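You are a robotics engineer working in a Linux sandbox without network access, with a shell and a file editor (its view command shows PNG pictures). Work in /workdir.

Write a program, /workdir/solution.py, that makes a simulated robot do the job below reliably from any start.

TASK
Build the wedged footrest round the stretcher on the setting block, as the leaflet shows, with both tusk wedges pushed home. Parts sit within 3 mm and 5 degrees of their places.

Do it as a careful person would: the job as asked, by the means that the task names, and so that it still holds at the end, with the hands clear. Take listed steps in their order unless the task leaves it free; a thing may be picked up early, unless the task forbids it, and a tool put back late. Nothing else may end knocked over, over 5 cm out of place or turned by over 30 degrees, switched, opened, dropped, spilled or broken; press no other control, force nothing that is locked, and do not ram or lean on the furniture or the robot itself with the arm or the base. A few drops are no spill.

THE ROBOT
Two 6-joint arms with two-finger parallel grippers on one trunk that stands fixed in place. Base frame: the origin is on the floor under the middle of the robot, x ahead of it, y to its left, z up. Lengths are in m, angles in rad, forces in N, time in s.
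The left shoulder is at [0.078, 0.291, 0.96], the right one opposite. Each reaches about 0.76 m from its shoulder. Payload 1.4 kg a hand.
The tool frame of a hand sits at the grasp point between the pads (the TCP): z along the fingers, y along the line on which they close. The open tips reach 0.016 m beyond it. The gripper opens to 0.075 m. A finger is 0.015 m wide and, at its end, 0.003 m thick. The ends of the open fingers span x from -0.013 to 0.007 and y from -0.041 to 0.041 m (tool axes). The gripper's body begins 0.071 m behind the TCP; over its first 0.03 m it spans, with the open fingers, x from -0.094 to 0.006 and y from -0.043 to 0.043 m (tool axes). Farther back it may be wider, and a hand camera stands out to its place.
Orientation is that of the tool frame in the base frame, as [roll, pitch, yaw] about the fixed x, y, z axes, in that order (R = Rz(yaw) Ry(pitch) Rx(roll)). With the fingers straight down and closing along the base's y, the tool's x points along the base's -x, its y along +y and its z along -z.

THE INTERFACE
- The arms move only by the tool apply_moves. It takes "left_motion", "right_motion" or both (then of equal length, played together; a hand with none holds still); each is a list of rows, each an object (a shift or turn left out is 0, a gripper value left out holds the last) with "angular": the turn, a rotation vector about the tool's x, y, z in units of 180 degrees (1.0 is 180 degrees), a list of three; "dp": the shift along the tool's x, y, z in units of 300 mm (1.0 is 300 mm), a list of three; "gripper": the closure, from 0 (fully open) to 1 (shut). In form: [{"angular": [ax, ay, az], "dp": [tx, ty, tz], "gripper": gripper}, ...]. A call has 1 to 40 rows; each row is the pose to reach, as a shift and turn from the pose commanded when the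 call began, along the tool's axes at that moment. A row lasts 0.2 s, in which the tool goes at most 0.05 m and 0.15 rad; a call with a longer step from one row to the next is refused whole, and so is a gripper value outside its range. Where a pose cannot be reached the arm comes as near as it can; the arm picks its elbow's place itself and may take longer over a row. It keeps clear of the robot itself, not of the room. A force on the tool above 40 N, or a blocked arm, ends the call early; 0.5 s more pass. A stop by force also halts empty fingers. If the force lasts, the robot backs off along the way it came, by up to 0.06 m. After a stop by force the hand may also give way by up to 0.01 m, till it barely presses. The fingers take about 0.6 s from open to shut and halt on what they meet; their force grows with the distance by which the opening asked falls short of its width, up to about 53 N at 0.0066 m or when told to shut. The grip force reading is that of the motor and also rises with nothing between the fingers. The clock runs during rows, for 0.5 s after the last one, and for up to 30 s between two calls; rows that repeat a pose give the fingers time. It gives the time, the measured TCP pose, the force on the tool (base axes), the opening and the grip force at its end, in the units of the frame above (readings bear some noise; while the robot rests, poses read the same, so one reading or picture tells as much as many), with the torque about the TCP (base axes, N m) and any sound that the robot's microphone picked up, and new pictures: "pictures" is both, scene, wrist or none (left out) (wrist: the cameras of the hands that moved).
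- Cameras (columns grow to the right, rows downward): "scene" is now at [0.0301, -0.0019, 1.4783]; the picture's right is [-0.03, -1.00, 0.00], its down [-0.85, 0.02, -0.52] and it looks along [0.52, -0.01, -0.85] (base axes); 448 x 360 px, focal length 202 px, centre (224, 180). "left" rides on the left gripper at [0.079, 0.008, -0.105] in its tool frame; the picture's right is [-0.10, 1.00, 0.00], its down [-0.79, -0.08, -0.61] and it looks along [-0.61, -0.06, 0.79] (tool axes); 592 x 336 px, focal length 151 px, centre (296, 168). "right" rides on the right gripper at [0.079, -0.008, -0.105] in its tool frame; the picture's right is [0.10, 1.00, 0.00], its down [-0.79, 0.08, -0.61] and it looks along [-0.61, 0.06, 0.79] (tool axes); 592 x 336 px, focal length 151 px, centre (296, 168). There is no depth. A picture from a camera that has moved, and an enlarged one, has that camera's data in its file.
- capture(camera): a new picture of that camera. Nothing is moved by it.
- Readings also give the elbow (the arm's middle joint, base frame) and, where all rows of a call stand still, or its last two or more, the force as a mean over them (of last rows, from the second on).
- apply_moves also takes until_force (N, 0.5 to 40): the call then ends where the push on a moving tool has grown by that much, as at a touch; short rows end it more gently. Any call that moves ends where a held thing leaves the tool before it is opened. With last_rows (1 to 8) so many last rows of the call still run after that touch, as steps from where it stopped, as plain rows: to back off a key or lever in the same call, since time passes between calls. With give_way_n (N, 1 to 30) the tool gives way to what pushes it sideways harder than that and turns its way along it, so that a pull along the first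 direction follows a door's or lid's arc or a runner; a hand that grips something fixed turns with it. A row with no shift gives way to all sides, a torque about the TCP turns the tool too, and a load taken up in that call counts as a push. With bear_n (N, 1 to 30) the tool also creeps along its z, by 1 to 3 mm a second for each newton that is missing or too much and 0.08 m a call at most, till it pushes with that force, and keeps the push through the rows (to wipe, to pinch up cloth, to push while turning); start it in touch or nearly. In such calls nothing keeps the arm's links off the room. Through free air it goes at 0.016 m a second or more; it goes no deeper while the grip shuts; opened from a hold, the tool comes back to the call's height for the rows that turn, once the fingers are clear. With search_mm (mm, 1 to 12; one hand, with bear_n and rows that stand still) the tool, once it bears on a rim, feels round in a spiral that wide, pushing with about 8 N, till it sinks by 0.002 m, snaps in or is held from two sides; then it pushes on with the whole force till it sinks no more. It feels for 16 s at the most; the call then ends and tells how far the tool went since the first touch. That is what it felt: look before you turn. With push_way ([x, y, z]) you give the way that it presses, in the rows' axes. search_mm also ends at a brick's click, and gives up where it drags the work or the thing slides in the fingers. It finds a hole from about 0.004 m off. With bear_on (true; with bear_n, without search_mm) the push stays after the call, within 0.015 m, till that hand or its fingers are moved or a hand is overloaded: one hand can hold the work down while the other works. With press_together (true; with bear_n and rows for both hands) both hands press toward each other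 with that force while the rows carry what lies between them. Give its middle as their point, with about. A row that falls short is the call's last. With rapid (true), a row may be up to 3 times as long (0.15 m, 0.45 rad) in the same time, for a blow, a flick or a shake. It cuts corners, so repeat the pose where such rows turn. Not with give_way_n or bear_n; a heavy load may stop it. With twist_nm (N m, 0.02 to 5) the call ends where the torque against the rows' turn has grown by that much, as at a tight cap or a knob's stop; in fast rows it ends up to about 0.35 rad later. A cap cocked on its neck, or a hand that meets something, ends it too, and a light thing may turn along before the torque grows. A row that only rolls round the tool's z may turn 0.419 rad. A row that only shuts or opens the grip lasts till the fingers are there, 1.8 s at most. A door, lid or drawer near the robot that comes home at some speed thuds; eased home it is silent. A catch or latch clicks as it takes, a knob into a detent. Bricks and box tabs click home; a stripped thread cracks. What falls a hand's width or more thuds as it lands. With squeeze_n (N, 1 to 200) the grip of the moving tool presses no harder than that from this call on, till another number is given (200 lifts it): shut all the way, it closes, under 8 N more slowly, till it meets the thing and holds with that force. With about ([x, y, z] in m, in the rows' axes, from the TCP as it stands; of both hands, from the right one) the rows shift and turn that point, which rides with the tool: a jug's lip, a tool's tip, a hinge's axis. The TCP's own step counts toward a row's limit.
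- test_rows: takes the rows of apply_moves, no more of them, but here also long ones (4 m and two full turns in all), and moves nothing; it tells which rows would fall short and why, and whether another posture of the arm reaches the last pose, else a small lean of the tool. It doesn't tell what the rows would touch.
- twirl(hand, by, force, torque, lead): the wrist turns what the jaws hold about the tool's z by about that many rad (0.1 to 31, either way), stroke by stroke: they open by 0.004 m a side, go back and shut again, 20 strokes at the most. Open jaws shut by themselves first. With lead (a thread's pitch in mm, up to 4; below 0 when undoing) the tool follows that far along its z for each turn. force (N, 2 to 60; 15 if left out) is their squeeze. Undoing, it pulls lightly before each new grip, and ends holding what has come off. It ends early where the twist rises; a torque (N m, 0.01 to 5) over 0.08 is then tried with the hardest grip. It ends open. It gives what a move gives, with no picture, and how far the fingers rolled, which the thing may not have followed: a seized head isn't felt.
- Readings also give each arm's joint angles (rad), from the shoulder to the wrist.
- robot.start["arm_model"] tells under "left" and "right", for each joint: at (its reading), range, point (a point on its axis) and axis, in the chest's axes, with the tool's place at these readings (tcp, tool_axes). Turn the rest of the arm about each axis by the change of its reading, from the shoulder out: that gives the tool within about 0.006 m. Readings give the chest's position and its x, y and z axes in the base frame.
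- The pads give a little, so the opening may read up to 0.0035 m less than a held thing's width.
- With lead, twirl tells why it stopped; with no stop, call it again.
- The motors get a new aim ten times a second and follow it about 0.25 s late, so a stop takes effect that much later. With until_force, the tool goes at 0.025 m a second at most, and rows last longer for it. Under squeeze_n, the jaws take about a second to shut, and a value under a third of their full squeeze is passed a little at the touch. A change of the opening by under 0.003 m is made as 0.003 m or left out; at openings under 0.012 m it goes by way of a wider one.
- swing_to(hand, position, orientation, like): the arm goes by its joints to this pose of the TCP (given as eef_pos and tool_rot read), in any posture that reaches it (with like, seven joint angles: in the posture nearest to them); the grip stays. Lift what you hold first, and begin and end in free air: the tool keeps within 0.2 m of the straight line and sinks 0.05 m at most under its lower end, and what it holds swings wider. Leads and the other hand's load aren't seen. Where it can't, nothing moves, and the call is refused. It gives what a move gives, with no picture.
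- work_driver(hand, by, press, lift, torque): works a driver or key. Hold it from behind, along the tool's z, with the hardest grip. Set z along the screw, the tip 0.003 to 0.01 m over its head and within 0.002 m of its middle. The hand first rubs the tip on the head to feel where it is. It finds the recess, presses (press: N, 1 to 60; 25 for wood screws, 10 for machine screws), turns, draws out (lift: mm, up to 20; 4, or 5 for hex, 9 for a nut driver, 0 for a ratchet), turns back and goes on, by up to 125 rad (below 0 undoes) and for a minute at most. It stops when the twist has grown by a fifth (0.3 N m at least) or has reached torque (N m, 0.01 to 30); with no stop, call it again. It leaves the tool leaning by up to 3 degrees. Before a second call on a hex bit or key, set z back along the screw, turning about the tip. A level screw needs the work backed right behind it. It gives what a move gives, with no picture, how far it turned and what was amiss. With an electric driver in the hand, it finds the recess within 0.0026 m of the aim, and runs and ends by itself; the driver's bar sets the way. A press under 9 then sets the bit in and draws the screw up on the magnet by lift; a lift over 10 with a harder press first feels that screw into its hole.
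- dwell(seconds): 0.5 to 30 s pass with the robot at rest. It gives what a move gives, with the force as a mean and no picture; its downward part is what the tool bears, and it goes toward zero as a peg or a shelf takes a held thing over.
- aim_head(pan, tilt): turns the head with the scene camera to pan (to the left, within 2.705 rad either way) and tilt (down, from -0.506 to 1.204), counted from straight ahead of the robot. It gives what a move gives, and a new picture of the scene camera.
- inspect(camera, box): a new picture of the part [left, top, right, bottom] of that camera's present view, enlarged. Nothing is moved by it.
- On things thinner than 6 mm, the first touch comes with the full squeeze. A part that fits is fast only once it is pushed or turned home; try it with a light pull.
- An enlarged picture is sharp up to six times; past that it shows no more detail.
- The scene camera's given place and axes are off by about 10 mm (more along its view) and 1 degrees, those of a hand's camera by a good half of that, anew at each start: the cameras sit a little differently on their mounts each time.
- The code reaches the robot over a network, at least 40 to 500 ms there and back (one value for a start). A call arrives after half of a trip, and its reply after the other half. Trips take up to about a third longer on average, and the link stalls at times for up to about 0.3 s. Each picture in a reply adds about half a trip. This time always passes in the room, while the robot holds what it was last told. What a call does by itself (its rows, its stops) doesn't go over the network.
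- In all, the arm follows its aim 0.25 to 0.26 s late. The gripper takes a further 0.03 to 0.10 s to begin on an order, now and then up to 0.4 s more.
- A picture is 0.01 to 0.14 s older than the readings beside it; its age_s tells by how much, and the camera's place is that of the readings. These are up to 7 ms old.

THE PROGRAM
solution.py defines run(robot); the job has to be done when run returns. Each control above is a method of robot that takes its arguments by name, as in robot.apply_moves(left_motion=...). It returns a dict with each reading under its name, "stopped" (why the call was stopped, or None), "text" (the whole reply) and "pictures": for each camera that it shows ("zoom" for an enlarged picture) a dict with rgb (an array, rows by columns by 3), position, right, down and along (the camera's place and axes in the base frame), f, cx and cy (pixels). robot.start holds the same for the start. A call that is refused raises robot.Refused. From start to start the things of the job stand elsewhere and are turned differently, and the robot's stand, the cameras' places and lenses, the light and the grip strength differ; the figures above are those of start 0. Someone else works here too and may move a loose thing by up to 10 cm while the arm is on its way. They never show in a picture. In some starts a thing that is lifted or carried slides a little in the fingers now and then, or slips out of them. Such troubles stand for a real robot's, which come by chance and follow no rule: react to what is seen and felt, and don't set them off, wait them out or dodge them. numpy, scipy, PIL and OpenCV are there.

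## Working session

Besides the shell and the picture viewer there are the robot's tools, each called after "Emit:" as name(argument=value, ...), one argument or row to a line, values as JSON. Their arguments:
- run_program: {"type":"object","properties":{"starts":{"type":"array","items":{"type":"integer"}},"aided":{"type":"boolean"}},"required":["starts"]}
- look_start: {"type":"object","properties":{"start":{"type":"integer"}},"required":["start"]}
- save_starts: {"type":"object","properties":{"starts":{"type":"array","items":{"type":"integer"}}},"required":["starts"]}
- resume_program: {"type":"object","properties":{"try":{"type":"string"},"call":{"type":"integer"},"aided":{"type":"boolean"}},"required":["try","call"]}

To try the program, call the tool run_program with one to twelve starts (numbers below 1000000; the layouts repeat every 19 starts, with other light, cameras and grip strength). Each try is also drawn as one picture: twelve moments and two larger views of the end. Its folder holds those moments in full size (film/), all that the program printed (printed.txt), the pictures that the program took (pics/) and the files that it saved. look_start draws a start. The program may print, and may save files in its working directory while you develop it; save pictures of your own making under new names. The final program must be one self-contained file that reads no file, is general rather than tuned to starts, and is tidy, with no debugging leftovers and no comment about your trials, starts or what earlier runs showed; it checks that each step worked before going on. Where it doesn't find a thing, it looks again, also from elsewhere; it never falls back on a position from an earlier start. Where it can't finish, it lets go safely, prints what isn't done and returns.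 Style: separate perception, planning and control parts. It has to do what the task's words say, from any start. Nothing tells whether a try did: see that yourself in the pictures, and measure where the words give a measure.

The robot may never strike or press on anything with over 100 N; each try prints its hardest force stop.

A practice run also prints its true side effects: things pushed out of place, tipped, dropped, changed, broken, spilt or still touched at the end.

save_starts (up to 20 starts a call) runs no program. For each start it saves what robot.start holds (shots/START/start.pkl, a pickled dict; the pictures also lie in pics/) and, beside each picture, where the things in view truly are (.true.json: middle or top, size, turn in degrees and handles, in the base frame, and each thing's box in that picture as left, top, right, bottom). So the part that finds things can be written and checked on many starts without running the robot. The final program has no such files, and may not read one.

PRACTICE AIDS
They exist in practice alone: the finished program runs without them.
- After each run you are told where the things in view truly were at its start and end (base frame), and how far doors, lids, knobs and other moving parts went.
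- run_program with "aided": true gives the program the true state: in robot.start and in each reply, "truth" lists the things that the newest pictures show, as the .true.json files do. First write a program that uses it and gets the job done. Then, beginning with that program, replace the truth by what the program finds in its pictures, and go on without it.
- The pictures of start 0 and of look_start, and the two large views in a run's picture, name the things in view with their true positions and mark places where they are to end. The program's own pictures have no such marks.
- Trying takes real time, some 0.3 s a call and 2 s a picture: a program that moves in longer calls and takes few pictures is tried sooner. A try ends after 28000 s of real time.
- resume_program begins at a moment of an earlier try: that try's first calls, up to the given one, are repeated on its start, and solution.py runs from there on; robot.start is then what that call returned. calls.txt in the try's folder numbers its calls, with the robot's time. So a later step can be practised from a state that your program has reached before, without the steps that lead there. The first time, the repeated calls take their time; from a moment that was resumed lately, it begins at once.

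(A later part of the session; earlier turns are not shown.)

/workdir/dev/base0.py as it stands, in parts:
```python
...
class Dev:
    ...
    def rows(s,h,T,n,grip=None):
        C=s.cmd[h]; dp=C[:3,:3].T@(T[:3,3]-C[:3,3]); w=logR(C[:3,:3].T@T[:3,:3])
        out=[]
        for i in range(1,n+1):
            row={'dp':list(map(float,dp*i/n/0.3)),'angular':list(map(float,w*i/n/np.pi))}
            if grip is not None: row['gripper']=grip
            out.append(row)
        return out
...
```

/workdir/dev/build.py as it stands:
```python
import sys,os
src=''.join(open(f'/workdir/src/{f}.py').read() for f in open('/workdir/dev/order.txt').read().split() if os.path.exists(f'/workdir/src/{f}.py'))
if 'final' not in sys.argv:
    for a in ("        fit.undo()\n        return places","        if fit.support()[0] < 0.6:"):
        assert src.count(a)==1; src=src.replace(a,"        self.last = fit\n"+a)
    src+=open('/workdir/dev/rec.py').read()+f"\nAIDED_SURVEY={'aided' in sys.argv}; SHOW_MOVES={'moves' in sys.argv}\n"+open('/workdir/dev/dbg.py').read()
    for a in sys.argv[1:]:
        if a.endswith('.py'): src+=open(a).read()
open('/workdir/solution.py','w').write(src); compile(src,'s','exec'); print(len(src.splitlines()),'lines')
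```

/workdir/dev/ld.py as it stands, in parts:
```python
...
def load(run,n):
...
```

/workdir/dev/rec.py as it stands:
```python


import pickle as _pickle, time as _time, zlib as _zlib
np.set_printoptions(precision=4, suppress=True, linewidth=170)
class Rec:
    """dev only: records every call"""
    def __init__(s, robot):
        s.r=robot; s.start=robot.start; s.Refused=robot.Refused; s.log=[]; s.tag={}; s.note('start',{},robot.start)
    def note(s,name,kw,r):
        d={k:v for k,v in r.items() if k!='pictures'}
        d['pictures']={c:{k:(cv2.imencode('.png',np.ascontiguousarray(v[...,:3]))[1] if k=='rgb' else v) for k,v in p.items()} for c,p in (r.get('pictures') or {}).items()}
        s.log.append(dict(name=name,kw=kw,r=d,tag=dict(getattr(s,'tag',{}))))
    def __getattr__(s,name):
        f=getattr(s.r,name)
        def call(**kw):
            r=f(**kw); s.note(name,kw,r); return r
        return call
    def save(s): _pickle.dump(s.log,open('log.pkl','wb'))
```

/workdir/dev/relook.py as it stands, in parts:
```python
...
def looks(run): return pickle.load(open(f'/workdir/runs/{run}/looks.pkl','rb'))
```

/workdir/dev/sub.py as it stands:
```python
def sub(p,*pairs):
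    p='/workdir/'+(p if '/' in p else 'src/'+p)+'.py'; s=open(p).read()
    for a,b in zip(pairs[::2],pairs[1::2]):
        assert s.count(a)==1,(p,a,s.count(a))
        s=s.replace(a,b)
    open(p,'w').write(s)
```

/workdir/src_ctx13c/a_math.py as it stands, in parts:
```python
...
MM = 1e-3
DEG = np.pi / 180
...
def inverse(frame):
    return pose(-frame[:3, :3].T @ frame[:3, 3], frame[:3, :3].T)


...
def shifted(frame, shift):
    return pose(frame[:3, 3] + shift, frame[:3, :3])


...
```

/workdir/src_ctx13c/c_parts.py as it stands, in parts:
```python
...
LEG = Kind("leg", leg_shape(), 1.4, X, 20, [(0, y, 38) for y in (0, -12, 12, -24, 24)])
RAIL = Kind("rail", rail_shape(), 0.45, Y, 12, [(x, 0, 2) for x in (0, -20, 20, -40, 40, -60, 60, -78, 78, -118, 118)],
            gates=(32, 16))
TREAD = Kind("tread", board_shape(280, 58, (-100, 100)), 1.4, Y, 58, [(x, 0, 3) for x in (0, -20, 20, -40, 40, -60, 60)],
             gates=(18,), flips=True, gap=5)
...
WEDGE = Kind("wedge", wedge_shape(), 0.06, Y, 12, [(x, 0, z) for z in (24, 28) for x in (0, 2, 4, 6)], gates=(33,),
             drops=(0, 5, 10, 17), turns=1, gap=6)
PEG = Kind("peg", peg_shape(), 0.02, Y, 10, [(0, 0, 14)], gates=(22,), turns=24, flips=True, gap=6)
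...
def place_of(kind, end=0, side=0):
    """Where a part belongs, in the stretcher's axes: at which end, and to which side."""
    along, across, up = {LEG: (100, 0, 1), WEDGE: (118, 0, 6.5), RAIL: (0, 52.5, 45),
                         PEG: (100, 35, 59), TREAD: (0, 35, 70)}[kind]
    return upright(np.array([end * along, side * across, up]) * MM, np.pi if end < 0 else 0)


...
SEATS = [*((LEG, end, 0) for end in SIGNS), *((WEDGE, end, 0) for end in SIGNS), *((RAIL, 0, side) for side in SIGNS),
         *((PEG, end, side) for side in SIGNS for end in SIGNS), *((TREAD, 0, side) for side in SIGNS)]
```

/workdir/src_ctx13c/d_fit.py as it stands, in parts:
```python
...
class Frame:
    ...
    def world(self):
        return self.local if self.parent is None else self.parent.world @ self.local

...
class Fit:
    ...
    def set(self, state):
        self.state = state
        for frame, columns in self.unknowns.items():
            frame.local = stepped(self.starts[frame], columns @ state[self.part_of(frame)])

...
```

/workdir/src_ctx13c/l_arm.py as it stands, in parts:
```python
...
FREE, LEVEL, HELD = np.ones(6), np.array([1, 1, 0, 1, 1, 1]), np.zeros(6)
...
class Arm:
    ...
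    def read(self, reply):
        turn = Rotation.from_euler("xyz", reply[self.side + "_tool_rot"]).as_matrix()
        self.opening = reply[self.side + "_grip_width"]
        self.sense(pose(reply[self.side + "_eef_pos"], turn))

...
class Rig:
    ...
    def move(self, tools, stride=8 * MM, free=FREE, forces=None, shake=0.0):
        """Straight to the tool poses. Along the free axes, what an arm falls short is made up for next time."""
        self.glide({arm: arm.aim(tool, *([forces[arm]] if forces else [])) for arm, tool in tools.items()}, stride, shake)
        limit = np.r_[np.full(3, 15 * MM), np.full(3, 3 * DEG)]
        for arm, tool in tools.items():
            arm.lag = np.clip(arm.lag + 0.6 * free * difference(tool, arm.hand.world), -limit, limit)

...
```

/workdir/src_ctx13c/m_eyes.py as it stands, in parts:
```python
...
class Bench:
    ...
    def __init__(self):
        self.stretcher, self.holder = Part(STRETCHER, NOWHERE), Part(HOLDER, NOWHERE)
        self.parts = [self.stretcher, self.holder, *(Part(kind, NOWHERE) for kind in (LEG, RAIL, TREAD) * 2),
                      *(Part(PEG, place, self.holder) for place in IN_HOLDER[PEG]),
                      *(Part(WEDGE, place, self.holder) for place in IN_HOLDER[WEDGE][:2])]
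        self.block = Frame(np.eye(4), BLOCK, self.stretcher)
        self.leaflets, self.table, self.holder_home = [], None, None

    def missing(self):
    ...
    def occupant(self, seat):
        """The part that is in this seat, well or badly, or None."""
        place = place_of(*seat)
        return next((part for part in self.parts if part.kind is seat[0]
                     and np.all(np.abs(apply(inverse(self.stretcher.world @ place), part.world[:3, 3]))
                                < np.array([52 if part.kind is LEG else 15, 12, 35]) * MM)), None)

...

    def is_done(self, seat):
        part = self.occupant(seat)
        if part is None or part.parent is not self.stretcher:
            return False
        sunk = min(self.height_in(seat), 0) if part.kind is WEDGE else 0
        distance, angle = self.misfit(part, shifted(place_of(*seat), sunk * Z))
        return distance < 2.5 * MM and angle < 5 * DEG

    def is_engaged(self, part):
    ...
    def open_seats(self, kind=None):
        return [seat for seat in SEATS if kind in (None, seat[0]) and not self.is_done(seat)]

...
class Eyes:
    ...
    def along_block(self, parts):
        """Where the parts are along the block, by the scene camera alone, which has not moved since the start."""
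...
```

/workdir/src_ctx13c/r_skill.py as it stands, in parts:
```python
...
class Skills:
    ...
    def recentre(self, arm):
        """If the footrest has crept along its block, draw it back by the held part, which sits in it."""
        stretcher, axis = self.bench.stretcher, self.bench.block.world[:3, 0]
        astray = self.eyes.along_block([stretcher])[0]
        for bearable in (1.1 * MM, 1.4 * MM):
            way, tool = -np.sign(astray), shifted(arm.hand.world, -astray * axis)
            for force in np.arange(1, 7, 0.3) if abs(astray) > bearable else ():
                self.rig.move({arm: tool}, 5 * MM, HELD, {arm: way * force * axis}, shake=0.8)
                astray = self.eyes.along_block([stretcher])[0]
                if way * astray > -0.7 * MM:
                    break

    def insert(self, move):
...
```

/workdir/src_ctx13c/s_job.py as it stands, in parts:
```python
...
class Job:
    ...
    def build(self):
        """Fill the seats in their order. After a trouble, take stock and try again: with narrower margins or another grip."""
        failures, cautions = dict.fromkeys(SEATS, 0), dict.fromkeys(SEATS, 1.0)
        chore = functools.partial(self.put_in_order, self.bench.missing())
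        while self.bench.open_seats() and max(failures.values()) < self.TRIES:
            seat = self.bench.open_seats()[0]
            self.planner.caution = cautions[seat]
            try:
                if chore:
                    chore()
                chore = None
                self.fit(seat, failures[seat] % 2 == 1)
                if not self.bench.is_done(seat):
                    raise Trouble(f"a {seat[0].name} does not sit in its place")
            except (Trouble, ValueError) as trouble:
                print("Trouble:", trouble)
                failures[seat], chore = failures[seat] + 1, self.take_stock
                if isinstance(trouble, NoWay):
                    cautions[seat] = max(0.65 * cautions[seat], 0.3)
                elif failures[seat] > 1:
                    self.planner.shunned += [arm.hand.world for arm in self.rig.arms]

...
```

```bash
cd /workdir; cat > dev/t59.py <<'E'
"""largest believed misfit of fitted parts, after they were done"""
import pickle,glob,sys,numpy as np
G={}; exec(''.join(open(f'/workdir/src/{f}.py').read() for f in open('/workdir/dev/order.txt').read().split()),G); globals().update(G)
K={k.name:k for k in (LEG,WEDGE,RAIL,PEG,TREAD)}; rows=[]
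for d in sorted(sum((glob.glob(f'/workdir/runs/{r}_start*') for r in sys.argv[1:]),[])):
    Ls=pickle.load(open(d+'/looks.pkl','rb')); done={}; worst={}
    for l in Ls:
        S=inverse(l['parts'][0][1])
        for i,(name,w,par) in enumerate(l['parts']):
            if par!='stretcher': done.pop(i,0); continue
            loc=S@w; seat=min((s for s in SEATS if s[0] is K[name]),key=lambda s:np.linalg.norm(place_of(*s)[:3,3]-loc[:3,3])); e=(loc[:3,3]-place_of(*seat)[:3,3])*1e3
            if np.linalg.norm(e)<1.2: done.setdefault(i,l['n'])
            if i in done and np.linalg.norm(e)>worst.get(name,(0,))[0]: worst[name]=(np.linalg.norm(e),l['n'],seat[1:],np.round(e,1))
    for k,v in worst.items(): rows.append((round(v[0],1),d[-12:],k,*v[1:]))
for r in sorted(rows,key=lambda r:-r[0])[:14]: print(*r)
for k in K: print(k,np.percentile([r[0] for r in rows if r[2]==k],[50,90,100]))
E
python3 dev/t59.py 034 035 036 037 041; grep -h "along\|recentre" runs/041_start186/dbg.txt | sed 's/np.float64//g' | cut -c1-170
```

```text
2.4 035_start137 leg 241 (-1, 0) [-2.3  0.2 -0.2]
2.2 035_start143 wedge 539 (1, 0) [-0.1  0.8 -2.1]
2.1 037_start156 rail 473 (0, -1) [-0.7 -0.2 -1.9]
2.0 036_start146 wedge 588 (1, 0) [ 0.1  1.3 -1.5]
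1.9 037_start158 wedge 373 (1, 0) [ 0.   0.7 -1.8]
1.9 037_start164 wedge 679 (-1, 0) [ 0.5  1.  -1.5]
1.9 041_start188 wedge 593 (-1, 0) [ 0.7  1.1 -1.4]
1.8 035_start142 wedge 466 (1, 0) [ 0.   0.2 -1.7]
1.8 037_start163 rail 496 (0, -1) [0.4 1.7 0.3]
1.7 034_start145 leg 175 (-1, 0) [-1.7 -0.2  0. ]
1.7 034_start155 leg 386 (1, 0) [ 0.9  0.4 -1.3]
1.7 035_start144 wedge 559 (-1, 0) [ 0.1  0.7 -1.5]
1.7 036_start148 wedge 505 (-1, 0) [ 0.5  0.7 -1.5]
1.7 041_start186 wedge 458 (1, 0) [ 0.1  1.1 -1.2]
leg [1.2  1.56 2.4 ]
wedge [1.2 1.9 2.2]
rail [1.3  1.58 2.1 ]
peg [0.7 1.1 1.2]
tread [1.  1.2 1.3]
[108] along [-106.5  108.7] est [(-107.0), (107.9)] [1.0, 0.98] [[452, 56, 800, -90.0, 0], [452, -158, 800, -90.0, 0]]
[115] along [-101.8   99.1] est [(-100.4), (97.7)] [0.99, 0.99] [[451, 52, 800, -90.0, 0], [451, -148, 800, -90.0, 1]]
[120] along [-101.7   99. ] est [(-100.1), (97.5)] [0.98, 1.0] [[451, 52, 800, -90.0, 0], [452, -148, 800, -90.0, 0]]
[125] along [-101.2   99.2] est [(-99.4), (97.5)] [1.0, 1.0] [[451, 51, 800, -90.0, 0], [452, -148, 800, -90.0, 0]]
[130] along [-100.5  100. ] est [(-98.5), (98.2)] [0.98, 1.0] [[452, 51, 800, -90.0, 0], [452, -149, 800, -90.0, 0]]
[319] >> recentre right
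[320] along [-0.7] est [(-0.6)] [1.0] [[452, 51, 800, -90.0, 0], [452, -149, 800, -90.0, 0]]
[561] >> recentre left
[562] along [-2.1] est [(-2.4)] [0.0] [[452, 52, 800, -90.0, 0], [452, -148, 800, -90.0, 0]]
[565] along [-1.8] est [(-2.4)] [0.0] [[452, 52, 800, -90.0, 0], [452, -148, 800, -90.0, 0]]
[568] along [-1.5] est [(-2.4)] [0.0] [[452, 52, 800, -90.0, 0], [452, -148, 800, -90.0, 0]]
[571] along [-1.4] est [(-2.4)] [0.0] [[452, 52, 800, -90.0, 0], [452, -148, 800, -90.0, 1]]
[574] along [-1.1] est [(-2.4)] [0.0] [[452, 51, 800, -90.0, 1], [452, -149, 800, -90.0, 1]]
[577] along [-0.7] est [(-2.4)] [0.0] [[452, 51, 800, -90.0, 1], [452, -149, 800, -90.0, 1]]
```

```bash
cd /workdir; python3 - <<'E'
exec(open('dev/sub.py').read())
sub('m_eyes','''        self.leaflets, self.table, self.holder_home = [], None, None
''','''        self.leaflets, self.table, self.holder_home, self.passed = [], None, None, set()
''','''    def is_done(self, seat):
        part = self.occupant(seat)
        if part is None or part.parent is not self.stretcher:
            return False
''','''    def is_done(self, seat):
        """Later parts hide those that have passed their check, so these get leeway; a seated tread vouches for those under it."""
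        part, leeway = self.occupant(seat), 1.6 if seat in self.passed else 1
        if part is None or part.parent is not self.stretcher:
            return False
        if seat in self.passed and part.kind in (RAIL, PEG) and self.is_done((TREAD, 0, seat[2])):
            return True
''','''        return distance < 2.5 * MM and angle < 5 * DEG
''','''        return distance < leeway * 2.5 * MM and angle < leeway * 5 * DEG
''')
sub('s_job','''            seat = self.bench.open_seats()[0]
''','''            seat, self.bench.passed = self.bench.open_seats()[0], set(filter(self.bench.is_done, SEATS))
''')
sub('r_skill','''        """If the footrest has crept along its block, draw it back by the held part, which sits in it."""
        stretcher, axis = self.bench.stretcher, self.bench.block.world[:3, 0]
        astray = self.eyes.along_block([stretcher])[0]
        for bearable in (1.1 * MM, 1.4 * MM):
            way, tool = -np.sign(astray), shifted(arm.hand.world, -astray * axis)
            for force in np.arange(1, 7, 0.3) if abs(astray) > bearable else ():
                self.rig.move({arm: tool}, 5 * MM, HELD, {arm: way * force * axis}, shake=0.8)
                astray = self.eyes.along_block([stretcher])[0]
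                if way * astray > -0.7 * MM:
                    break
''','''        """If the footrest has crept along its block, draw it back by the held part; again, if it has sprung back."""
        stretcher, axis = self.bench.stretcher, self.bench.block.world[:3, 0]
        for bearable, short in np.array([(1.1, 0.7), (1.3, 0.2)]) * MM:
            astray = self.eyes.along_block([stretcher])[0]
            if abs(astray) < bearable:
                break
            way, tool = -np.sign(astray), shifted(arm.hand.world, -astray * axis)
            for force in np.arange(1, 7, 0.3):
                self.rig.move({arm: tool}, 5 * MM, HELD, {arm: way * force * axis}, shake=0.8)
                if way * self.eyes.along_block([stretcher])[0] > -short:
                    break
            self.rig.move({arm: tool}, 5 * MM, HELD, shake=0.8)
''')
E
python3 dev/build.py; cat > dev/t60.py <<'E'
"""a believed drift of the covered rail must not reopen its seat; a displaced bare one must"""
exec(open('/workdir/dev/ld.py').read())
J=load('041_start188',10**6); b=J.bench; names=lambda:[(s[0].name,*s[1:]) for s in b.open_seats()]
print('as logged',names()); b.passed=set(filter(b.is_done,SEATS)); far=next(s[2] for s in b.passed if s[0] is TREAD)
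for side,what in ((far,'covered'),(-far,'bare')):
    p=b.occupant((RAIL,0,side)); keep=p.local
    for d in (3,6): p.local=shifted(keep,d*MM*Z); print(what,d,names())
    p.local=keep
E
python3 dev/t60.py
```

```text
2743 lines
as logged [('tread', 0, -1)]
covered 3 [('tread', 0, -1)]
covered 6 [('tread', 0, -1)]
bare 3 [('tread', 0, -1)]
bare 6 [('rail', 0, -1), ('tread', 0, -1)]
```

Emit:
run_program(
  starts=[186,190,191,193,197,202,204,207],
  aided=true,
)

```text
start 186: the program ran to its end; ended at 935 s after 560 calls; force stops 0; side effects: none; picture: runs/042_start186/film.png
truly, at the start (base frame, m): leg board middle [0.519, 0.177, 0.8], turned -89.0 degrees; tusk wedge middle [0.332, 0.007, 0.777], turned -91.0 degrees; notched rail middle [0.35, -0.447, 0.756], turned -18.0 degrees; tread board middle [0.381, 0.265, 0.749], turned -175.0 degrees; leg board middle [0.464, -0.257, 0.8], turned -84.0 degrees; tusk wedge middle [0.328, -0.217, 0.777], turned -91.0 degrees; notched rail middle [0.431, -0.331, 0.756], turned -12.0 degrees; tread board middle [0.436, 0.366, 0.749], turned -5.0 degrees; walnut peg middle [0.331, -0.036, 0.766], turned -91.0 degrees; walnut peg middle [0.331, -0.08, 0.766], turned -91.0 degrees; walnut peg middle [0.33, -0.124, 0.766], turned -91.0 degrees; walnut peg middle [0.329, -0.168, 0.766], turned -91.0 degrees; peg holder middle [0.33, -0.102, 0.749], turned -91.0 degrees; tenoned stretcher middle [0.451, -0.05, 0.799], turned -90.0 degrees
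truly, at the end (base frame, m): leg board middle [0.45, 0.051, 0.8], turned -90.0 degrees; tusk wedge middle [0.45, 0.069, 0.805], turned 90.0 degrees; notched rail middle [0.399, -0.049, 0.844], turned 90.0 degrees; tread board middle [0.415, -0.05, 0.869], turned 90.0 degrees; leg board middle [0.451, -0.149, 0.8], turned -90.0 degrees; tusk wedge middle [0.451, -0.167, 0.805], turned -90.0 degrees; notched rail middle [0.502, -0.049, 0.844], turned 90.0 degrees; tread board middle [0.485, -0.05, 0.869], turned -90.0 degrees; walnut peg middle [0.485, 0.051, 0.858], turned -138.0 degrees; walnut peg middle [0.486, -0.149, 0.858], turned -56.0 degrees; walnut peg middle [0.416, -0.149, 0.858], turned -179.0 degrees; walnut peg middle [0.415, 0.051, 0.858], turned -100.0 degrees; star knob middle [0.346, -0.61, 0.752], turned 90.0 degrees; seat slat middle [0.399, -0.683, 0.75], turned 1.0 degrees; star knob middle [0.426, -0.61, 0.752], turned 90.0 degrees; seat slat middle [0.396, -0.754, 0.75], turned 0.0 degrees

start 190: the program ran to its end; ended at 1180 s after 832 calls; force stops 0; side effects: none; picture: runs/042_start190/film.png
truly, at the start (base frame, m): leg board middle [0.512, 0.18, 0.8], turned -86.0 degrees; tusk wedge middle [0.395, 0.027, 0.777], turned -81.0 degrees; notched rail middle [0.507, -0.302, 0.756], turned 4.0 degrees; tread board middle [0.504, 0.277, 0.749], turned -5.0 degrees; leg board middle [0.6, -0.232, 0.8], turned -74.0 degrees; tusk wedge middle [0.43, -0.194, 0.777], turned -81.0 degrees; notched rail middle [0.499, -0.423, 0.756], turned 148.0 degrees; tread board middle [0.492, 0.414, 0.749], turned -4.0 degrees; walnut peg middle [0.401, -0.015, 0.766], turned -81.0 degrees; walnut peg middle [0.408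, -0.059, 0.766], turned -81.0 degrees; walnut peg middle [0.416, -0.102, 0.766], turned -81.0 degrees; walnut peg middle [0.423, -0.146, 0.766], turned -81.0 degrees; peg holder middle [0.412, -0.08, 0.749], turned -81.0 degrees; star knob middle [0.446, -0.56, 0.752], turned 90.0 degrees; tenoned stretcher middle [0.551, 0.0, 0.799], turned -90.0 degrees; star knob middle [0.526, -0.56, 0.752], turned 90.0 degrees
truly, at the end (base frame, m): leg board middle [0.55, 0.101, 0.8], turned -89.0 degrees; tusk wedge middle [0.55, 0.119, 0.805], turned 91.0 degrees; notched rail middle [0.499, 0.0, 0.844], turned 90.0 degrees; tread board middle [0.515, 0.0, 0.869], turned -90.0 degrees; leg board middle [0.552, -0.099, 0.8], turned -89.0 degrees; tusk wedge middle [0.552, -0.117, 0.805], turned -89.0 degrees; notched rail middle [0.603, 0.001, 0.844], turned -89.0 degrees; tread board middle [0.585, 0.001, 0.869], turned -90.0 degrees; walnut peg middle [0.585, 0.101, 0.858], turned -101.0 degrees; walnut peg middle [0.586, -0.099, 0.858], turned -11.0 degrees; walnut peg middle [0.516, -0.099, 0.858], turned -145.0 degrees; walnut peg middle [0.515, 0.101, 0.858], turned -79.0 degrees; star knob middle [0.446, -0.56, 0.752], turned 90.0 degrees; seat slat middle [0.499, -0.633, 0.75], turned 1.0 degrees; star knob middle [0.526, -0.56, 0.752], turned 90.0 degrees

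start 191: the program ran to its end; ended at 1111 s after 586 calls; force stops 0; side effects: none; picture: runs/042_start191/film.png
truly, at the start (base frame, m): leg board middle [0.429, 0.239, 0.8], turned -106.0 degrees; tusk wedge middle [0.338, 0.046, 0.777], turned -95.0 degrees; notched rail middle [0.359, -0.359, 0.756], turned 162.0 degrees; tread board middle [0.41, 0.337, 0.749], turned -3.0 degrees; leg board middle [0.473, -0.19, 0.8], turned -69.0 degrees; tusk wedge middle [0.32, -0.177, 0.777], turned -95.0 degrees; notched rail middle [0.344, -0.264, 0.756], turned 8.0 degrees; tread board middle [0.375, 0.437, 0.749], turned 8.0 degrees; walnut peg middle [0.335, 0.003, 0.766], turned -95.0 degrees; walnut peg middle [0.331, -0.041, 0.766], turned -95.0 degrees; walnut peg middle [0.327, -0.085, 0.766], turned -95.0 degrees; walnut peg middle [0.324, -0.129, 0.766], turned -95.0 degrees; peg holder middle [0.329, -0.063, 0.749], turned -95.0 degrees; tenoned stretcher middle [0.451, 0.05, 0.799], turned -90.0 degrees
truly, at the end (base frame, m): leg board middle [0.451, 0.151, 0.8], turned -90.0 degrees; tusk wedge middle [0.452, 0.169, 0.805], turned 90.0 degrees; notched rail middle [0.502, 0.05, 0.844], turned -90.0 degrees; tread board middle [0.416, 0.051, 0.869], turned -90.0 degrees; leg board middle [0.45, -0.049, 0.8], turned -90.0 degrees; tusk wedge middle [0.45, -0.067, 0.805], turned -90.0 degrees; notched rail middle [0.399, 0.051, 0.844], turned 90.0 degrees; tread board middle [0.486, 0.05, 0.869], turned -90.0 degrees; walnut peg middle [0.485, -0.05, 0.858], turned -96.0 degrees; walnut peg middle [0.415, -0.049, 0.858], turned 132.0 degrees; walnut peg middle [0.486, 0.15, 0.858], turned 3.0 degrees; walnut peg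 middle [0.417, 0.151, 0.858], turned -147.0 degrees; star knob middle [0.346, -0.51, 0.752], turned 90.0 degrees; seat slat middle [0.399, -0.583, 0.75], turned 1.0 degrees; seat slat middle [0.396, -0.654, 0.75], turned 0.0 degrees; star knob middle [0.426, -0.51, 0.752], turned 90.0 degrees

start 193: the program ran to its end; ended at 1453 s after 813 calls; force stops 0; side effects: none; picture: runs/042_start193/film.png
truly, at the start (base frame, m): leg board middle [0.567, 0.029, 0.8], turned -94.0 degrees; tusk wedge middle [0.391, 0.024, 0.777], turned -82.0 degrees; notched rail middle [0.389, -0.435, 0.756], turned 59.0 degrees; tread board middle [0.481, 0.113, 0.749], turned -5.0 degrees; leg board middle [0.563, -0.381, 0.8], turned -80.0 degrees; tusk wedge middle [0.424, -0.198, 0.777], turned -82.0 degrees; notched rail middle [0.609, -0.158, 0.756], turned 101.0 degrees; tread board middle [0.5, 0.25, 0.749], turned 6.0 degrees; walnut peg middle [0.397, -0.019, 0.766], turned -82.0 degrees; walnut peg middle [0.41, -0.106, 0.766], turned -82.0 degrees; walnut peg middle [0.416, -0.149, 0.766], turned -82.0 degrees; peg holder middle [0.407, -0.084, 0.749], turned -82.0 degrees; tenoned stretcher middle [0.551, -0.15, 0.799], turned -90.0 degrees
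truly, at the end (base frame, m): leg board middle [0.552, -0.049, 0.8], turned -90.0 degrees; tusk wedge middle [0.552, -0.031, 0.805], turned 90.0 degrees; notched rail middle [0.603, -0.15, 0.844], turned 90.0 degrees; tread board middle [0.587, -0.149, 0.869], turned 89.0 degrees; leg board middle [0.55, -0.249, 0.8], turned -90.0 degrees; tusk wedge middle [0.55, -0.267, 0.805], turned -90.0 degrees; notched rail middle [0.499, -0.149, 0.844], turned 90.0 degrees; tread board middle [0.517, -0.149, 0.869], turned -90.0 degrees; walnut peg middle [0.516, -0.249, 0.858], turned -101.0 degrees; walnut peg middle [0.517, -0.049, 0.858], turned -56.0 degrees; walnut peg middle [0.586, -0.249, 0.858], turned -49.0 degrees; walnut peg middle [0.587, -0.049, 0.858], turned -12.0 degrees; star knob middle [0.446, -0.71, 0.752], turned 90.0 degrees

start 197: the program ran to its end; ended at 314 s after 107 calls; force stops 0; side effects: none; picture: runs/042_start197/film.png
truly, at the start (base frame, m): leg board middle [0.452, 0.23, 0.8], turned -98.0 degrees; tusk wedge middle [0.382, -0.003, 0.777], turned -101.0 degrees; notched rail middle [0.446, -0.275, 0.756], turned 0.0 degrees; tread board middle [0.415, 0.344, 0.749], turned 20.0 degrees; leg board middle [0.555, -0.211, 0.8], turned -98.0 degrees; tusk wedge middle [0.339, -0.223, 0.777], turned -101.0 degrees; notched rail middle [0.519, -0.409, 0.756], turned 47.0 degrees; tread board middle [0.528, 0.113, 0.749], turned 5.0 degrees; walnut peg middle [0.374, -0.046, 0.766], turned -101.0 degrees; walnut peg middle [0.365, -0.089, 0.766], turned -101.0 degrees; walnut peg middle [0.357, -0.132, 0.766], turned -101.0 degrees; walnut peg middle [0.348, -0.175, 0.766], turned -101.0 degrees;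 peg holder middle [0.361, -0.11, 0.749], turned -101.0 degrees; tenoned stretcher middle [0.501, 0.0, 0.799], turned -90.0 degrees
truly, at the end (base frame, m): leg board middle [0.453, 0.256, 0.8], turned -68.0 degrees; tusk wedge middle [0.382, -0.003, 0.777], turned -101.0 degrees; notched rail middle [0.446, -0.275, 0.756], turned 0.0 degrees; tread board middle [0.415, 0.344, 0.749], turned 20.0 degrees; leg board middle [0.555, -0.211, 0.8], turned -98.0 degrees; tusk wedge middle [0.339, -0.223, 0.777], turned -101.0 degrees; notched rail middle [0.519, -0.409, 0.756], turned 47.0 degrees; tread board middle [0.528, 0.113, 0.749], turned 5.0 degrees; walnut peg middle [0.374, -0.046, 0.766], turned -101.0 degrees; walnut peg middle [0.365, -0.089, 0.766], turned -101.0 degrees; walnut peg middle [0.357, -0.132, 0.766], turned -101.0 degrees; walnut peg middle [0.348, -0.175, 0.766], turned -101.0 degrees; star knob middle [0.396, -0.56, 0.752], turned 90.0 degrees; seat slat middle [0.449, -0.633, 0.75], turned 1.0 degrees; star knob middle [0.476, -0.56, 0.752], turned 90.0 degrees; seat slat middle [0.446, -0.704, 0.75], turned 0.0 degrees

start 202: the program ran to its end; ended at 1299 s after 749 calls; force stops 0; side effects: none; picture: runs/042_start202/film.png
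truly, at the start (base frame, m): leg board middle [0.654, 0.176, 0.8], turned -86.0 degrees; tusk wedge middle [0.389, 0.174, 0.777], turned -93.0 degrees; notched rail middle [0.465, -0.028, 0.756], turned -91.0 degrees; tread board middle [0.491, 0.293, 0.749], turned 0.0 degrees; leg board middle [0.555, -0.235, 0.8], turned -52.0 degrees; tusk wedge middle [0.377, -0.049, 0.777], turned -93.0 degrees; notched rail middle [0.479, -0.382, 0.756], turned -153.0 degrees; tread board middle [0.563, 0.37, 0.749], turned 0.0 degrees; walnut peg middle [0.387, 0.131, 0.766], turned -93.0 degrees; walnut peg middle [0.385, 0.087, 0.766], turned -93.0 degrees; walnut peg middle [0.382, 0.043, 0.766], turned -93.0 degrees; walnut peg middle [0.38, -0.001, 0.766], turned -93.0 degrees; peg holder middle [0.383, 0.065, 0.749], turned -93.0 degrees; tenoned stretcher middle [0.551, 0.0, 0.799], turned -90.0 degrees
truly, at the end (base frame, m): leg board middle [0.551, 0.101, 0.8], turned -90.0 degrees; tusk wedge middle [0.551, 0.119, 0.805], turned 90.0 degrees; notched rail middle [0.499, 0.0, 0.844], turned -90.0 degrees; tread board middle [0.516, 0.001, 0.869], turned -90.0 degrees; leg board middle [0.551, -0.099, 0.8], turned -90.0 degrees; tusk wedge middle [0.552, -0.117, 0.805], turned -90.0 degrees; notched rail middle [0.603, 0.001, 0.844], turned -90.0 degrees; tread board middle [0.586, 0.002, 0.869], turned -90.0 degrees; walnut peg middle [0.586, -0.099, 0.858], turned -79.0 degrees; walnut peg middle [0.516, -0.099, 0.858], turned -56.0 degrees; walnut peg middle [0.516, 0.1, 0.858], turned -79.0 degrees; walnut peg middle [0.586, 0.101, 0.858], turned -139.0 degrees; star knob middle [0.446, -0.56, 0.752], turned 90.0 degrees; seat slat middle [0.499, -0.633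, 0.75], turned 1.0 degrees; star knob middle [0.526, -0.56, 0.752], turned 90.0 degrees

start 204: the program ran to its end; ended at 1105 s after 764 calls; force stops 0; side effects: none; picture: runs/042_start204/film.png
truly, at the start (base frame, m): leg board middle [0.599, 0.147, 0.8], turned -84.0 degrees; tusk wedge middle [0.348, 0.065, 0.777], turned -91.0 degrees; notched rail middle [0.454, 0.012, 0.756], turned 95.0 degrees; tread board middle [0.449, 0.229, 0.749], turned 3.0 degrees; leg board middle [0.508, -0.287, 0.8], turned -57.0 degrees; tusk wedge middle [0.342, -0.159, 0.777], turned -91.0 degrees; notched rail middle [0.509, -0.391, 0.756], turned 1.0 degrees; tread board middle [0.484, 0.32, 0.749], turned -5.0 degrees; walnut peg middle [0.347, 0.022, 0.766], turned -91.0 degrees; walnut peg middle [0.346, -0.022, 0.766], turned -91.0 degrees; walnut peg middle [0.345, -0.066, 0.766], turned -91.0 degrees; walnut peg middle [0.343, -0.11, 0.766], turned -91.0 degrees; peg holder middle [0.345, -0.044, 0.749], turned -91.0 degrees; tenoned stretcher middle [0.551, -0.05, 0.799], turned -90.0 degrees
truly, at the end (base frame, m): leg board middle [0.552, 0.051, 0.8], turned -90.0 degrees; tusk wedge middle [0.552, 0.069, 0.805], turned 90.0 degrees; notched rail middle [0.499, -0.049, 0.844], turned 90.0 degrees; tread board middle [0.586, -0.049, 0.869], turned 89.0 degrees; leg board middle [0.55, -0.149, 0.8], turned -90.0 degrees; tusk wedge middle [0.55, -0.167, 0.805], turned -90.0 degrees; notched rail middle [0.603, -0.05, 0.844], turned 90.0 degrees; tread board middle [0.515, -0.05, 0.869], turned -90.0 degrees; walnut peg middle [0.516, 0.051, 0.858], turned -169.0 degrees; walnut peg middle [0.585, -0.149, 0.858], turned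 -57.0 degrees; walnut peg middle [0.587, 0.051, 0.858], turned -147.0 degrees; walnut peg middle [0.515, -0.149, 0.858], turned -56.0 degrees; star knob middle [0.446, -0.61, 0.752], turned 90.0 degrees; seat slat middle [0.499, -0.683, 0.75], turned 1.0 degrees; star knob middle [0.526, -0.61, 0.752], turned 90.0 degrees

start 207: the program ran to its end; ended at 1125 s after 728 calls; force stops 0; side effects: none; picture: runs/042_start207/film.png
truly, at the start (base frame, m): leg board middle [0.553, 0.275, 0.8], turned -85.0 degrees; tusk wedge middle [0.361, 0.276, 0.777], turned -94.0 degrees; notched rail middle [0.536, -0.221, 0.756], turned 180.0 degrees; tread board middle [0.532, 0.389, 0.749], turned 15.0 degrees; leg board middle [0.618, -0.077, 0.8], turned -98.0 degrees; tusk wedge middle [0.347, 0.052, 0.777], turned -94.0 degrees; notched rail middle [0.5, -0.364, 0.756], turned 11.0 degrees; tread board middle [0.505, 0.529, 0.749], turned -5.0 degrees; walnut peg middle [0.359, 0.232, 0.766], turned -94.0 degrees; walnut peg middle [0.356, 0.189, 0.766], turned -94.0 degrees; walnut peg middle [0.353, 0.145, 0.766], turned -94.0 degrees; walnut peg middle [0.35, 0.101, 0.766], turned -94.0 degrees; peg holder middle [0.354, 0.167, 0.749], turned -94.0 degrees; tenoned stretcher middle [0.551, 0.1, 0.799], turned -90.0 degrees
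truly, at the end (base frame, m): leg board middle [0.551, 0.199, 0.8], turned -90.0 degrees; tusk wedge middle [0.551, 0.217, 0.805], turned 90.0 degrees; notched rail middle [0.603, 0.1, 0.844], turned 90.0 degrees; tread board middle [0.516, 0.098, 0.869], turned -89.0 degrees; leg board middle [0.552, 0.0, 0.8], turned -90.0 degrees; tusk wedge middle [0.552, -0.018, 0.805], turned -90.0 degrees; notched rail middle [0.5, 0.099, 0.844], turned 91.0 degrees; tread board middle [0.587, 0.099, 0.869], turned -90.0 degrees; walnut peg middle [0.588, 0.0, 0.858], turned -123.0 degrees; walnut peg middle [0.586, 0.199, 0.858], turned -78.0 degrees; walnut peg middle [0.515, 0.199, 0.858], turned -131.0 degrees; walnut peg middle [0.517, -0.001, 0.858], turned -170.0 degrees; star knob middle [0.446, -0.46, 0.752], turned 90.0 degrees; seat slat middle [0.496, -0.604, 0.75], turned 0.0 degrees; seat slat middle [0.499, -0.533, 0.75], turned 1.0 degrees
```

```bash
cd /workdir && ls runs | tail -12 && cat runs/042_start197/printed.txt | tail -30; echo ------; cat runs/042_start197/dbg.txt | head -150
```

```text
040_start187
040_start188
041_start186
041_start188
042_start186
042_start190
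042_start191
042_start193
042_start197
042_start202
042_start204
042_start207
------
mount left [-2.5  3.  -0.3 -0.2 -0.3 -0.5]
mount right [ 5.4  1.3 -4.   0.4 -0.2 -0.1]
[16] map None
[20] look l hand[-6.1 12.1  5.7 -0.3  1.9 -5.5] leg:0.89/61 tre:1.00/74 tre:0.98/31 |   (1.2s)
[23] look l hand[-1.6  0.6  1.3 -0.2  0.3 -0.2] str:0.98/61 peg:0.91/79 leg:0.94/71 rai:0.99/61 tre:1.00/82 leg:1.00/89 rai:0.85/60 tre:0.91/55 wed:0.80/14 wed:0.88/23 |   (0.9s)
[28] look r hand[-8.3 10.9 12.5 -1.9 -1.3  2.2] peg:1.00/30 rai:1.00/80 leg:0.97/61 rai:1.00/61 |   (1.3s)
[32] look r hand[-3.2  1.6 -2.7 -0.3 -0.5  0.2] str:0.90/59 peg:1.00/68 leg:0.96/127 rai:1.00/44 tre:0.99/59 leg:0.98/40 rai:0.98/58 tre:0.85/44 wed:0.80/11 |   (1.1s)
[34] found s(494,10,-90) p(354,-99,-102) l(447,242,82) r(510,-399,47) t(411,357,20) l(547,-201,82) r(438,-265,-0) t(521,123,5)
[34] >> shift leg 
[37] look l hand[-0.9  0.3 -0.2  0.   0.  -0.1] str:1.00/153 peg:0.98/47 leg:0.99/181 tre:0.99/130 leg:1.00/27 tre:1.00/129 wed:0.83/6 |   (1.1s)
[39] look l hand[-0.3  0.2 -0.  -0.   0.  -0.1] str:0.97/159 peg:1.00/47 leg:1.00/185 rai:0.75/4 tre:1.00/129 leg:0.96/38 tre:0.95/128 wed:0.80/5 |   (1.2s)
[43] opening 0 [0.0195]
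[46] look l hand[-0.   0.1 -0.2 -0.   0.   0. ] str:0.97/144 peg:0.97/73 leg:0.96/178 rai:0.50/2 tre:0.98/97 leg:0.99/129 rai:0.82/11 tre:0.99/104 peg:1.00/7 wed:0.91/36 |   (1.1s)
[46] >> deliver 
[46] >> stand left 
[49] look l hand[-0.2 -1.1 -0.1 -0.1  0.  -0.1] str:0.99/129 leg:0.99/181 tre:0.96/113 tre:1.00/132 |   (1.4s)
[51] look l hand[-0.5 -0.4  0.2 -0.1  0.  -0.1] str:0.95/137 leg:0.96/177 tre:1.00/133 tre:0.91/155 |   (1.1s)
[56] opening 0.0275 [0.0275]
[59] look l hand[-0.   0.4 -0.1 -0.  -0.1  0.1] str:0.97/133 leg:1.00/182 tre:0.94/148 tre:1.00/170 |   (1.0s)
[59] >> shift tread 
[59] >> shift tread 
Trouble: the tread can't be got out of the way
[59] >> take_stock
[59] >> retire left
[60] opening 0.0335 [0.0334]
[62] >> retire right
[71] map None
[71] found s(494,11,-90) p(353,-99,-102) l(448,268,112) r(510,-399,46) t(410,357,20) l(547,-201,82) r(437,-265,-0) t(522,123,5)
[71] >> shift tread 
[71] >> shift tread 
Trouble: the tread can't be got out of the way
[71] >> take_stock
[71] >> retire left
[71] >> retire right
[80] map None
[80] found s(494,11,-90) p(353,-99,-102) l(448,268,112) r(510,-399,46) t(410,357,20) l(547,-201,82) r(437,-265,-0) t(521,123,5)
[80] >> shift tread 
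[80] >> shift tread 
Trouble: the tread can't be got out of the way
[80] >> take_stock
[80] >> retire left
[80] >> retire right
[89] map None
[89] found s(494,11,-90) p(353,-99,-102) l(448,268,112) r(510,-399,46) t(410,357,20) l(547,-201,82) r(437,-265,-0) t(522,123,5)
[89] >> shift tread 
[89] >> shift tread 
Trouble: the tread can't be got out of the way
[89] >> take_stock
[89] >> retire left
[89] >> retire right
[98] map None
[98] found s(494,11,-90) p(353,-99,-102) l(448,268,112) r(510,-399,46) t(410,357,20) l(547,-201,82) r(437,-265,-0) t(522,123,5)
[98] >> shift tread 
[98] >> shift tread 
Trouble: the tread can't be got out of the way
[98] >> take_stock
[98] >> retire left
[98] >> retire right
[107] map None
[107] found s(494,11,-90) p(353,-99,-102) l(448,268,112) r(510,-399,46) t(410,357,20) l(547,-201,82) r(437,-265,-0) t(522,123,5)
[107] >> shift tread 
[107] >> shift tread 
Trouble: the tread can't be got out of the way
[107] >> retire left
[107] >> retire right
Not done. Parts not in their places: leg, leg, wedge, wedge, rail, rail, peg, peg, peg, peg, tread, tread
END 107 549
```

```bash
cd /workdir && cat src/s_job.py
```

```text
# ======================================================================================
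# Planning: the steps of the leaflet
# ======================================================================================

class Job:
    TRIES = 6

    def __init__(self, robot):
        self.rig, self.bench = Rig(robot), Bench()
        self.eyes, self.planner = Eyes(self.rig, self.bench), Planner(self.rig, self.bench)
        self.skills = Skills(self.rig, self.bench, self.eyes, self.planner)

    def survey(self):
        """Find the parts on a map of the table; with the head turned otherwise, if the stretcher doesn't show."""
        bench = self.bench
        for pan, tilt in ((0.0, 1.05), (0.25, 0.95), (-0.25, 0.95)):
            self.eyes.aim_head(pan, tilt)
            table = self.eyes.map_table()
            bench.leaflets = table.find_leaflets()
            find_parts([table], bench.missing(), bench.things())
            if bench.stretcher not in bench.missing():
                return table
        raise Trouble("the stretcher is not to be seen")

    def prepare(self):
        bench = self.bench
        for arm in self.rig.arms:
            self.eyes.calibrate(arm)
        self.rig.travel({arm: [arm.angles_for(self.skills.resting_pose(arm))[0]] for arm in self.rig.arms})
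        bench.table = self.eyes.level_head(self.survey())
        if bench.stretcher.world[0, 1] < 0:
            bench.stretcher.local = bench.stretcher.local @ STRETCHER.symmetries[1]
        bench.block.attach(None)
        for arm in self.rig.arms:
            self.skills.orient(arm)

    def put_in_order(self, lost):
        """Seek the parts that are not where they were thought to be, and put right those that have tumbled."""
        bench, holder_place = self.bench, self.bench.holder.world
        for part in bench.parts:
            part.doubted = (part.doubted or part in lost) and part is not bench.stretcher
        for part in bench.parts:
            if part.doubted:
                self.skills.seek(part)
        if bench.holder_home is None or not bench.holder.is_near(holder_place, 12 * MM):
            bench.holder_home = bench.holder.world
        bench.table.mark_bare(bench.parts)
        for part in sorted((part for part in bench.parts if part.tumbled), key=lambda part: -part.world[2, 3]):
            self.tidy(part)

    def take_stock(self):
        """With both hands out of the way, see where everything is now."""
        bench = self.bench
        for arm in self.rig.arms:
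            self.skills.give_up(arm)
        bench.table = self.eyes.map_table()
        loose = [part for part in bench.parts if part.parent is None and not part.doubted]
        self.put_in_order(self.eyes.review(bench.table, loose))

    def tidy(self, part):
        """Bring a tumbled part back into the holder or on the table, the right way up."""
        self.uncover(part)
        if part.kind is part.kind.proper:
            if self.shift(part, lambda: True):
                return
        else:
            plan = self.planner.plan_righting(part)
            if plan:
                self.skills.stand_up(*plan)
                return
        raise NoWay(f"the fallen {part.name} can't be picked up")

    def shift(self, part, good):
        """Put a part down elsewhere, so that good() holds. Tells whether there was such a spot."""
        move = self.planner.plan_shift(part, good)
        if move:
            self.skills.pick(move)
            self.skills.deliver(move)
        return move is not None

    def uncover(self, part):
        """If a neighbour keeps the fingers from the part, put that neighbour elsewhere."""
        bench, planner, skin = self.bench, self.planner, apply(part.world, part.shape.skin)
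        neighbours = [other for other in bench.parts if other.parent is None and other not in (part, bench.stretcher)]
        for other in sorted(neighbours, key=lambda other: gaps(skin, [other], 0.2).min())[:3]:
            if planner.can_take(part):
                break
            if planner.can_take(part, [thing for thing in bench.things() if not thing.rides_on(other)]):
                self.shift(other, lambda: planner.stays_handy(other) and planner.can_take(part))

    def clear_site(self):
        bench, planner = self.bench, self.planner
        for part in (*bench.loose(RAIL), *bench.loose(TREAD), bench.holder):
            if planner.in_the_way(part) or not planner.stays_handy(part):
                self.uncover(part)
                if not self.shift(part, lambda: planner.stays_handy(part)) and planner.in_the_way(part):
                    if not self.shift(part, lambda: True):
                        raise NoWay(f"the {part.name} can't be got out of the way")

    def choose(self, seat):
        """The handiest move of a loose part to this seat. If there is none that is handy, a part is first laid better."""
        bench, planner, kind = self.bench, self.planner, seat[0]
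        others = [other for other in SEATS if other[0] is kind and other != seat]
        parts = [part for part in bench.loose(kind) if part not in map(bench.occupant, others)]
        later = [other for other in others if not bench.occupant(other)]
        moves = sorted(filter(None, (planner.plan_fitting(part, seat) for part in parts)), key=lambda move: move.cost)
        handy = [move for move in moves if not move.is_awkward()]
        if handy:
            return next((move for move in handy
                         if planner.can_serve([part for part in parts if part is not move.part], later)), handy[0])
        for part in parts:
            self.uncover(part)
            suits = functools.partial(planner.is_handy, part, seat)
            if suits() or self.shift(part, suits) or (part.parent and not moves and self.shift(part.parent, suits)):
                moves = list(filter(None, [planner.plan_fitting(part, seat)]))
                break
        if not moves:
            raise NoWay(f"there is no way to bring a {kind.name} to its place")
        return moves[0]

    def fit_legs(self):
        self.clear_site()
        places = {}
        for arm in self.rig.arms:
            seat = (LEG, -arm.sign, 0)
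            leg = self.bench.occupant(seat)
            move = self.planner.plan_fitting(leg, seat) if leg else self.choose(seat)
            if move is None:
                raise NoWay("the fingers do not get at a leg")
            places[arm] = move.place
            if leg:
                self.skills.grasp(move)
            else:
                self.skills.pick(move)
            self.skills.thread_leg(arm, move.place)
        self.skills.close_legs(places)

    def fit(self, seat, afresh):
        """Fill the seat. A part that sits there badly is pressed down or, to begin afresh, taken out and put in again."""
        bench, part = self.bench, self.bench.occupant(seat)
        if seat[0] is LEG:
            self.fit_legs()
            return
        move = self.choose(seat) if part is None else afresh and self.planner.plan_fitting(part, seat)
        if move:
            self.skills.pick(move)
            self.skills.insert(move)
        if not bench.is_done(seat) or (seat[0] is WEDGE and bench.height_in(seat) > 1.2 * MM):
            self.skills.press(seat, *self.planner.plan_press(seat))

    def build(self):
        """Fill the seats in their order. After a trouble, take stock and try again: with narrower margins or another grip."""
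        failures, cautions = dict.fromkeys(SEATS, 0), dict.fromkeys(SEATS, 1.0)
        chore = functools.partial(self.put_in_order, self.bench.missing())
        while self.bench.open_seats() and max(failures.values()) < self.TRIES:
            seat, self.bench.passed = self.bench.open_seats()[0], set(filter(self.bench.is_done, SEATS))
            self.planner.caution = cautions[seat]
            try:
                if chore:
                    chore()
                chore = None
                self.fit(seat, failures[seat] % 2 == 1)
                if not self.bench.is_done(seat):
                    raise Trouble(f"a {seat[0].name} does not sit in its place")
            except (Trouble, ValueError) as trouble:
                print("Trouble:", trouble)
                failures[seat], chore = failures[seat] + 1, self.take_stock
                if isinstance(trouble, NoWay):
                    cautions[seat] = max(0.65 * cautions[seat], 0.3)
                elif failures[seat] > 1:
                    self.planner.shunned += [arm.hand.world for arm in self.rig.arms]

    def finish(self):
        for arm in self.rig.arms:
            self.skills.give_up(arm)
        left = [seat[0].name for seat in self.bench.open_seats()]
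        print("Not done. Parts not in their places: " + ", ".join(left) if left else "The footrest is built.")


def run(robot):
    job = Job(robot)
    try:
        job.prepare()
        job.build()
    except (Trouble, ValueError) as trouble:
        print("Trouble:", trouble)
    finally:
        job.finish()
```

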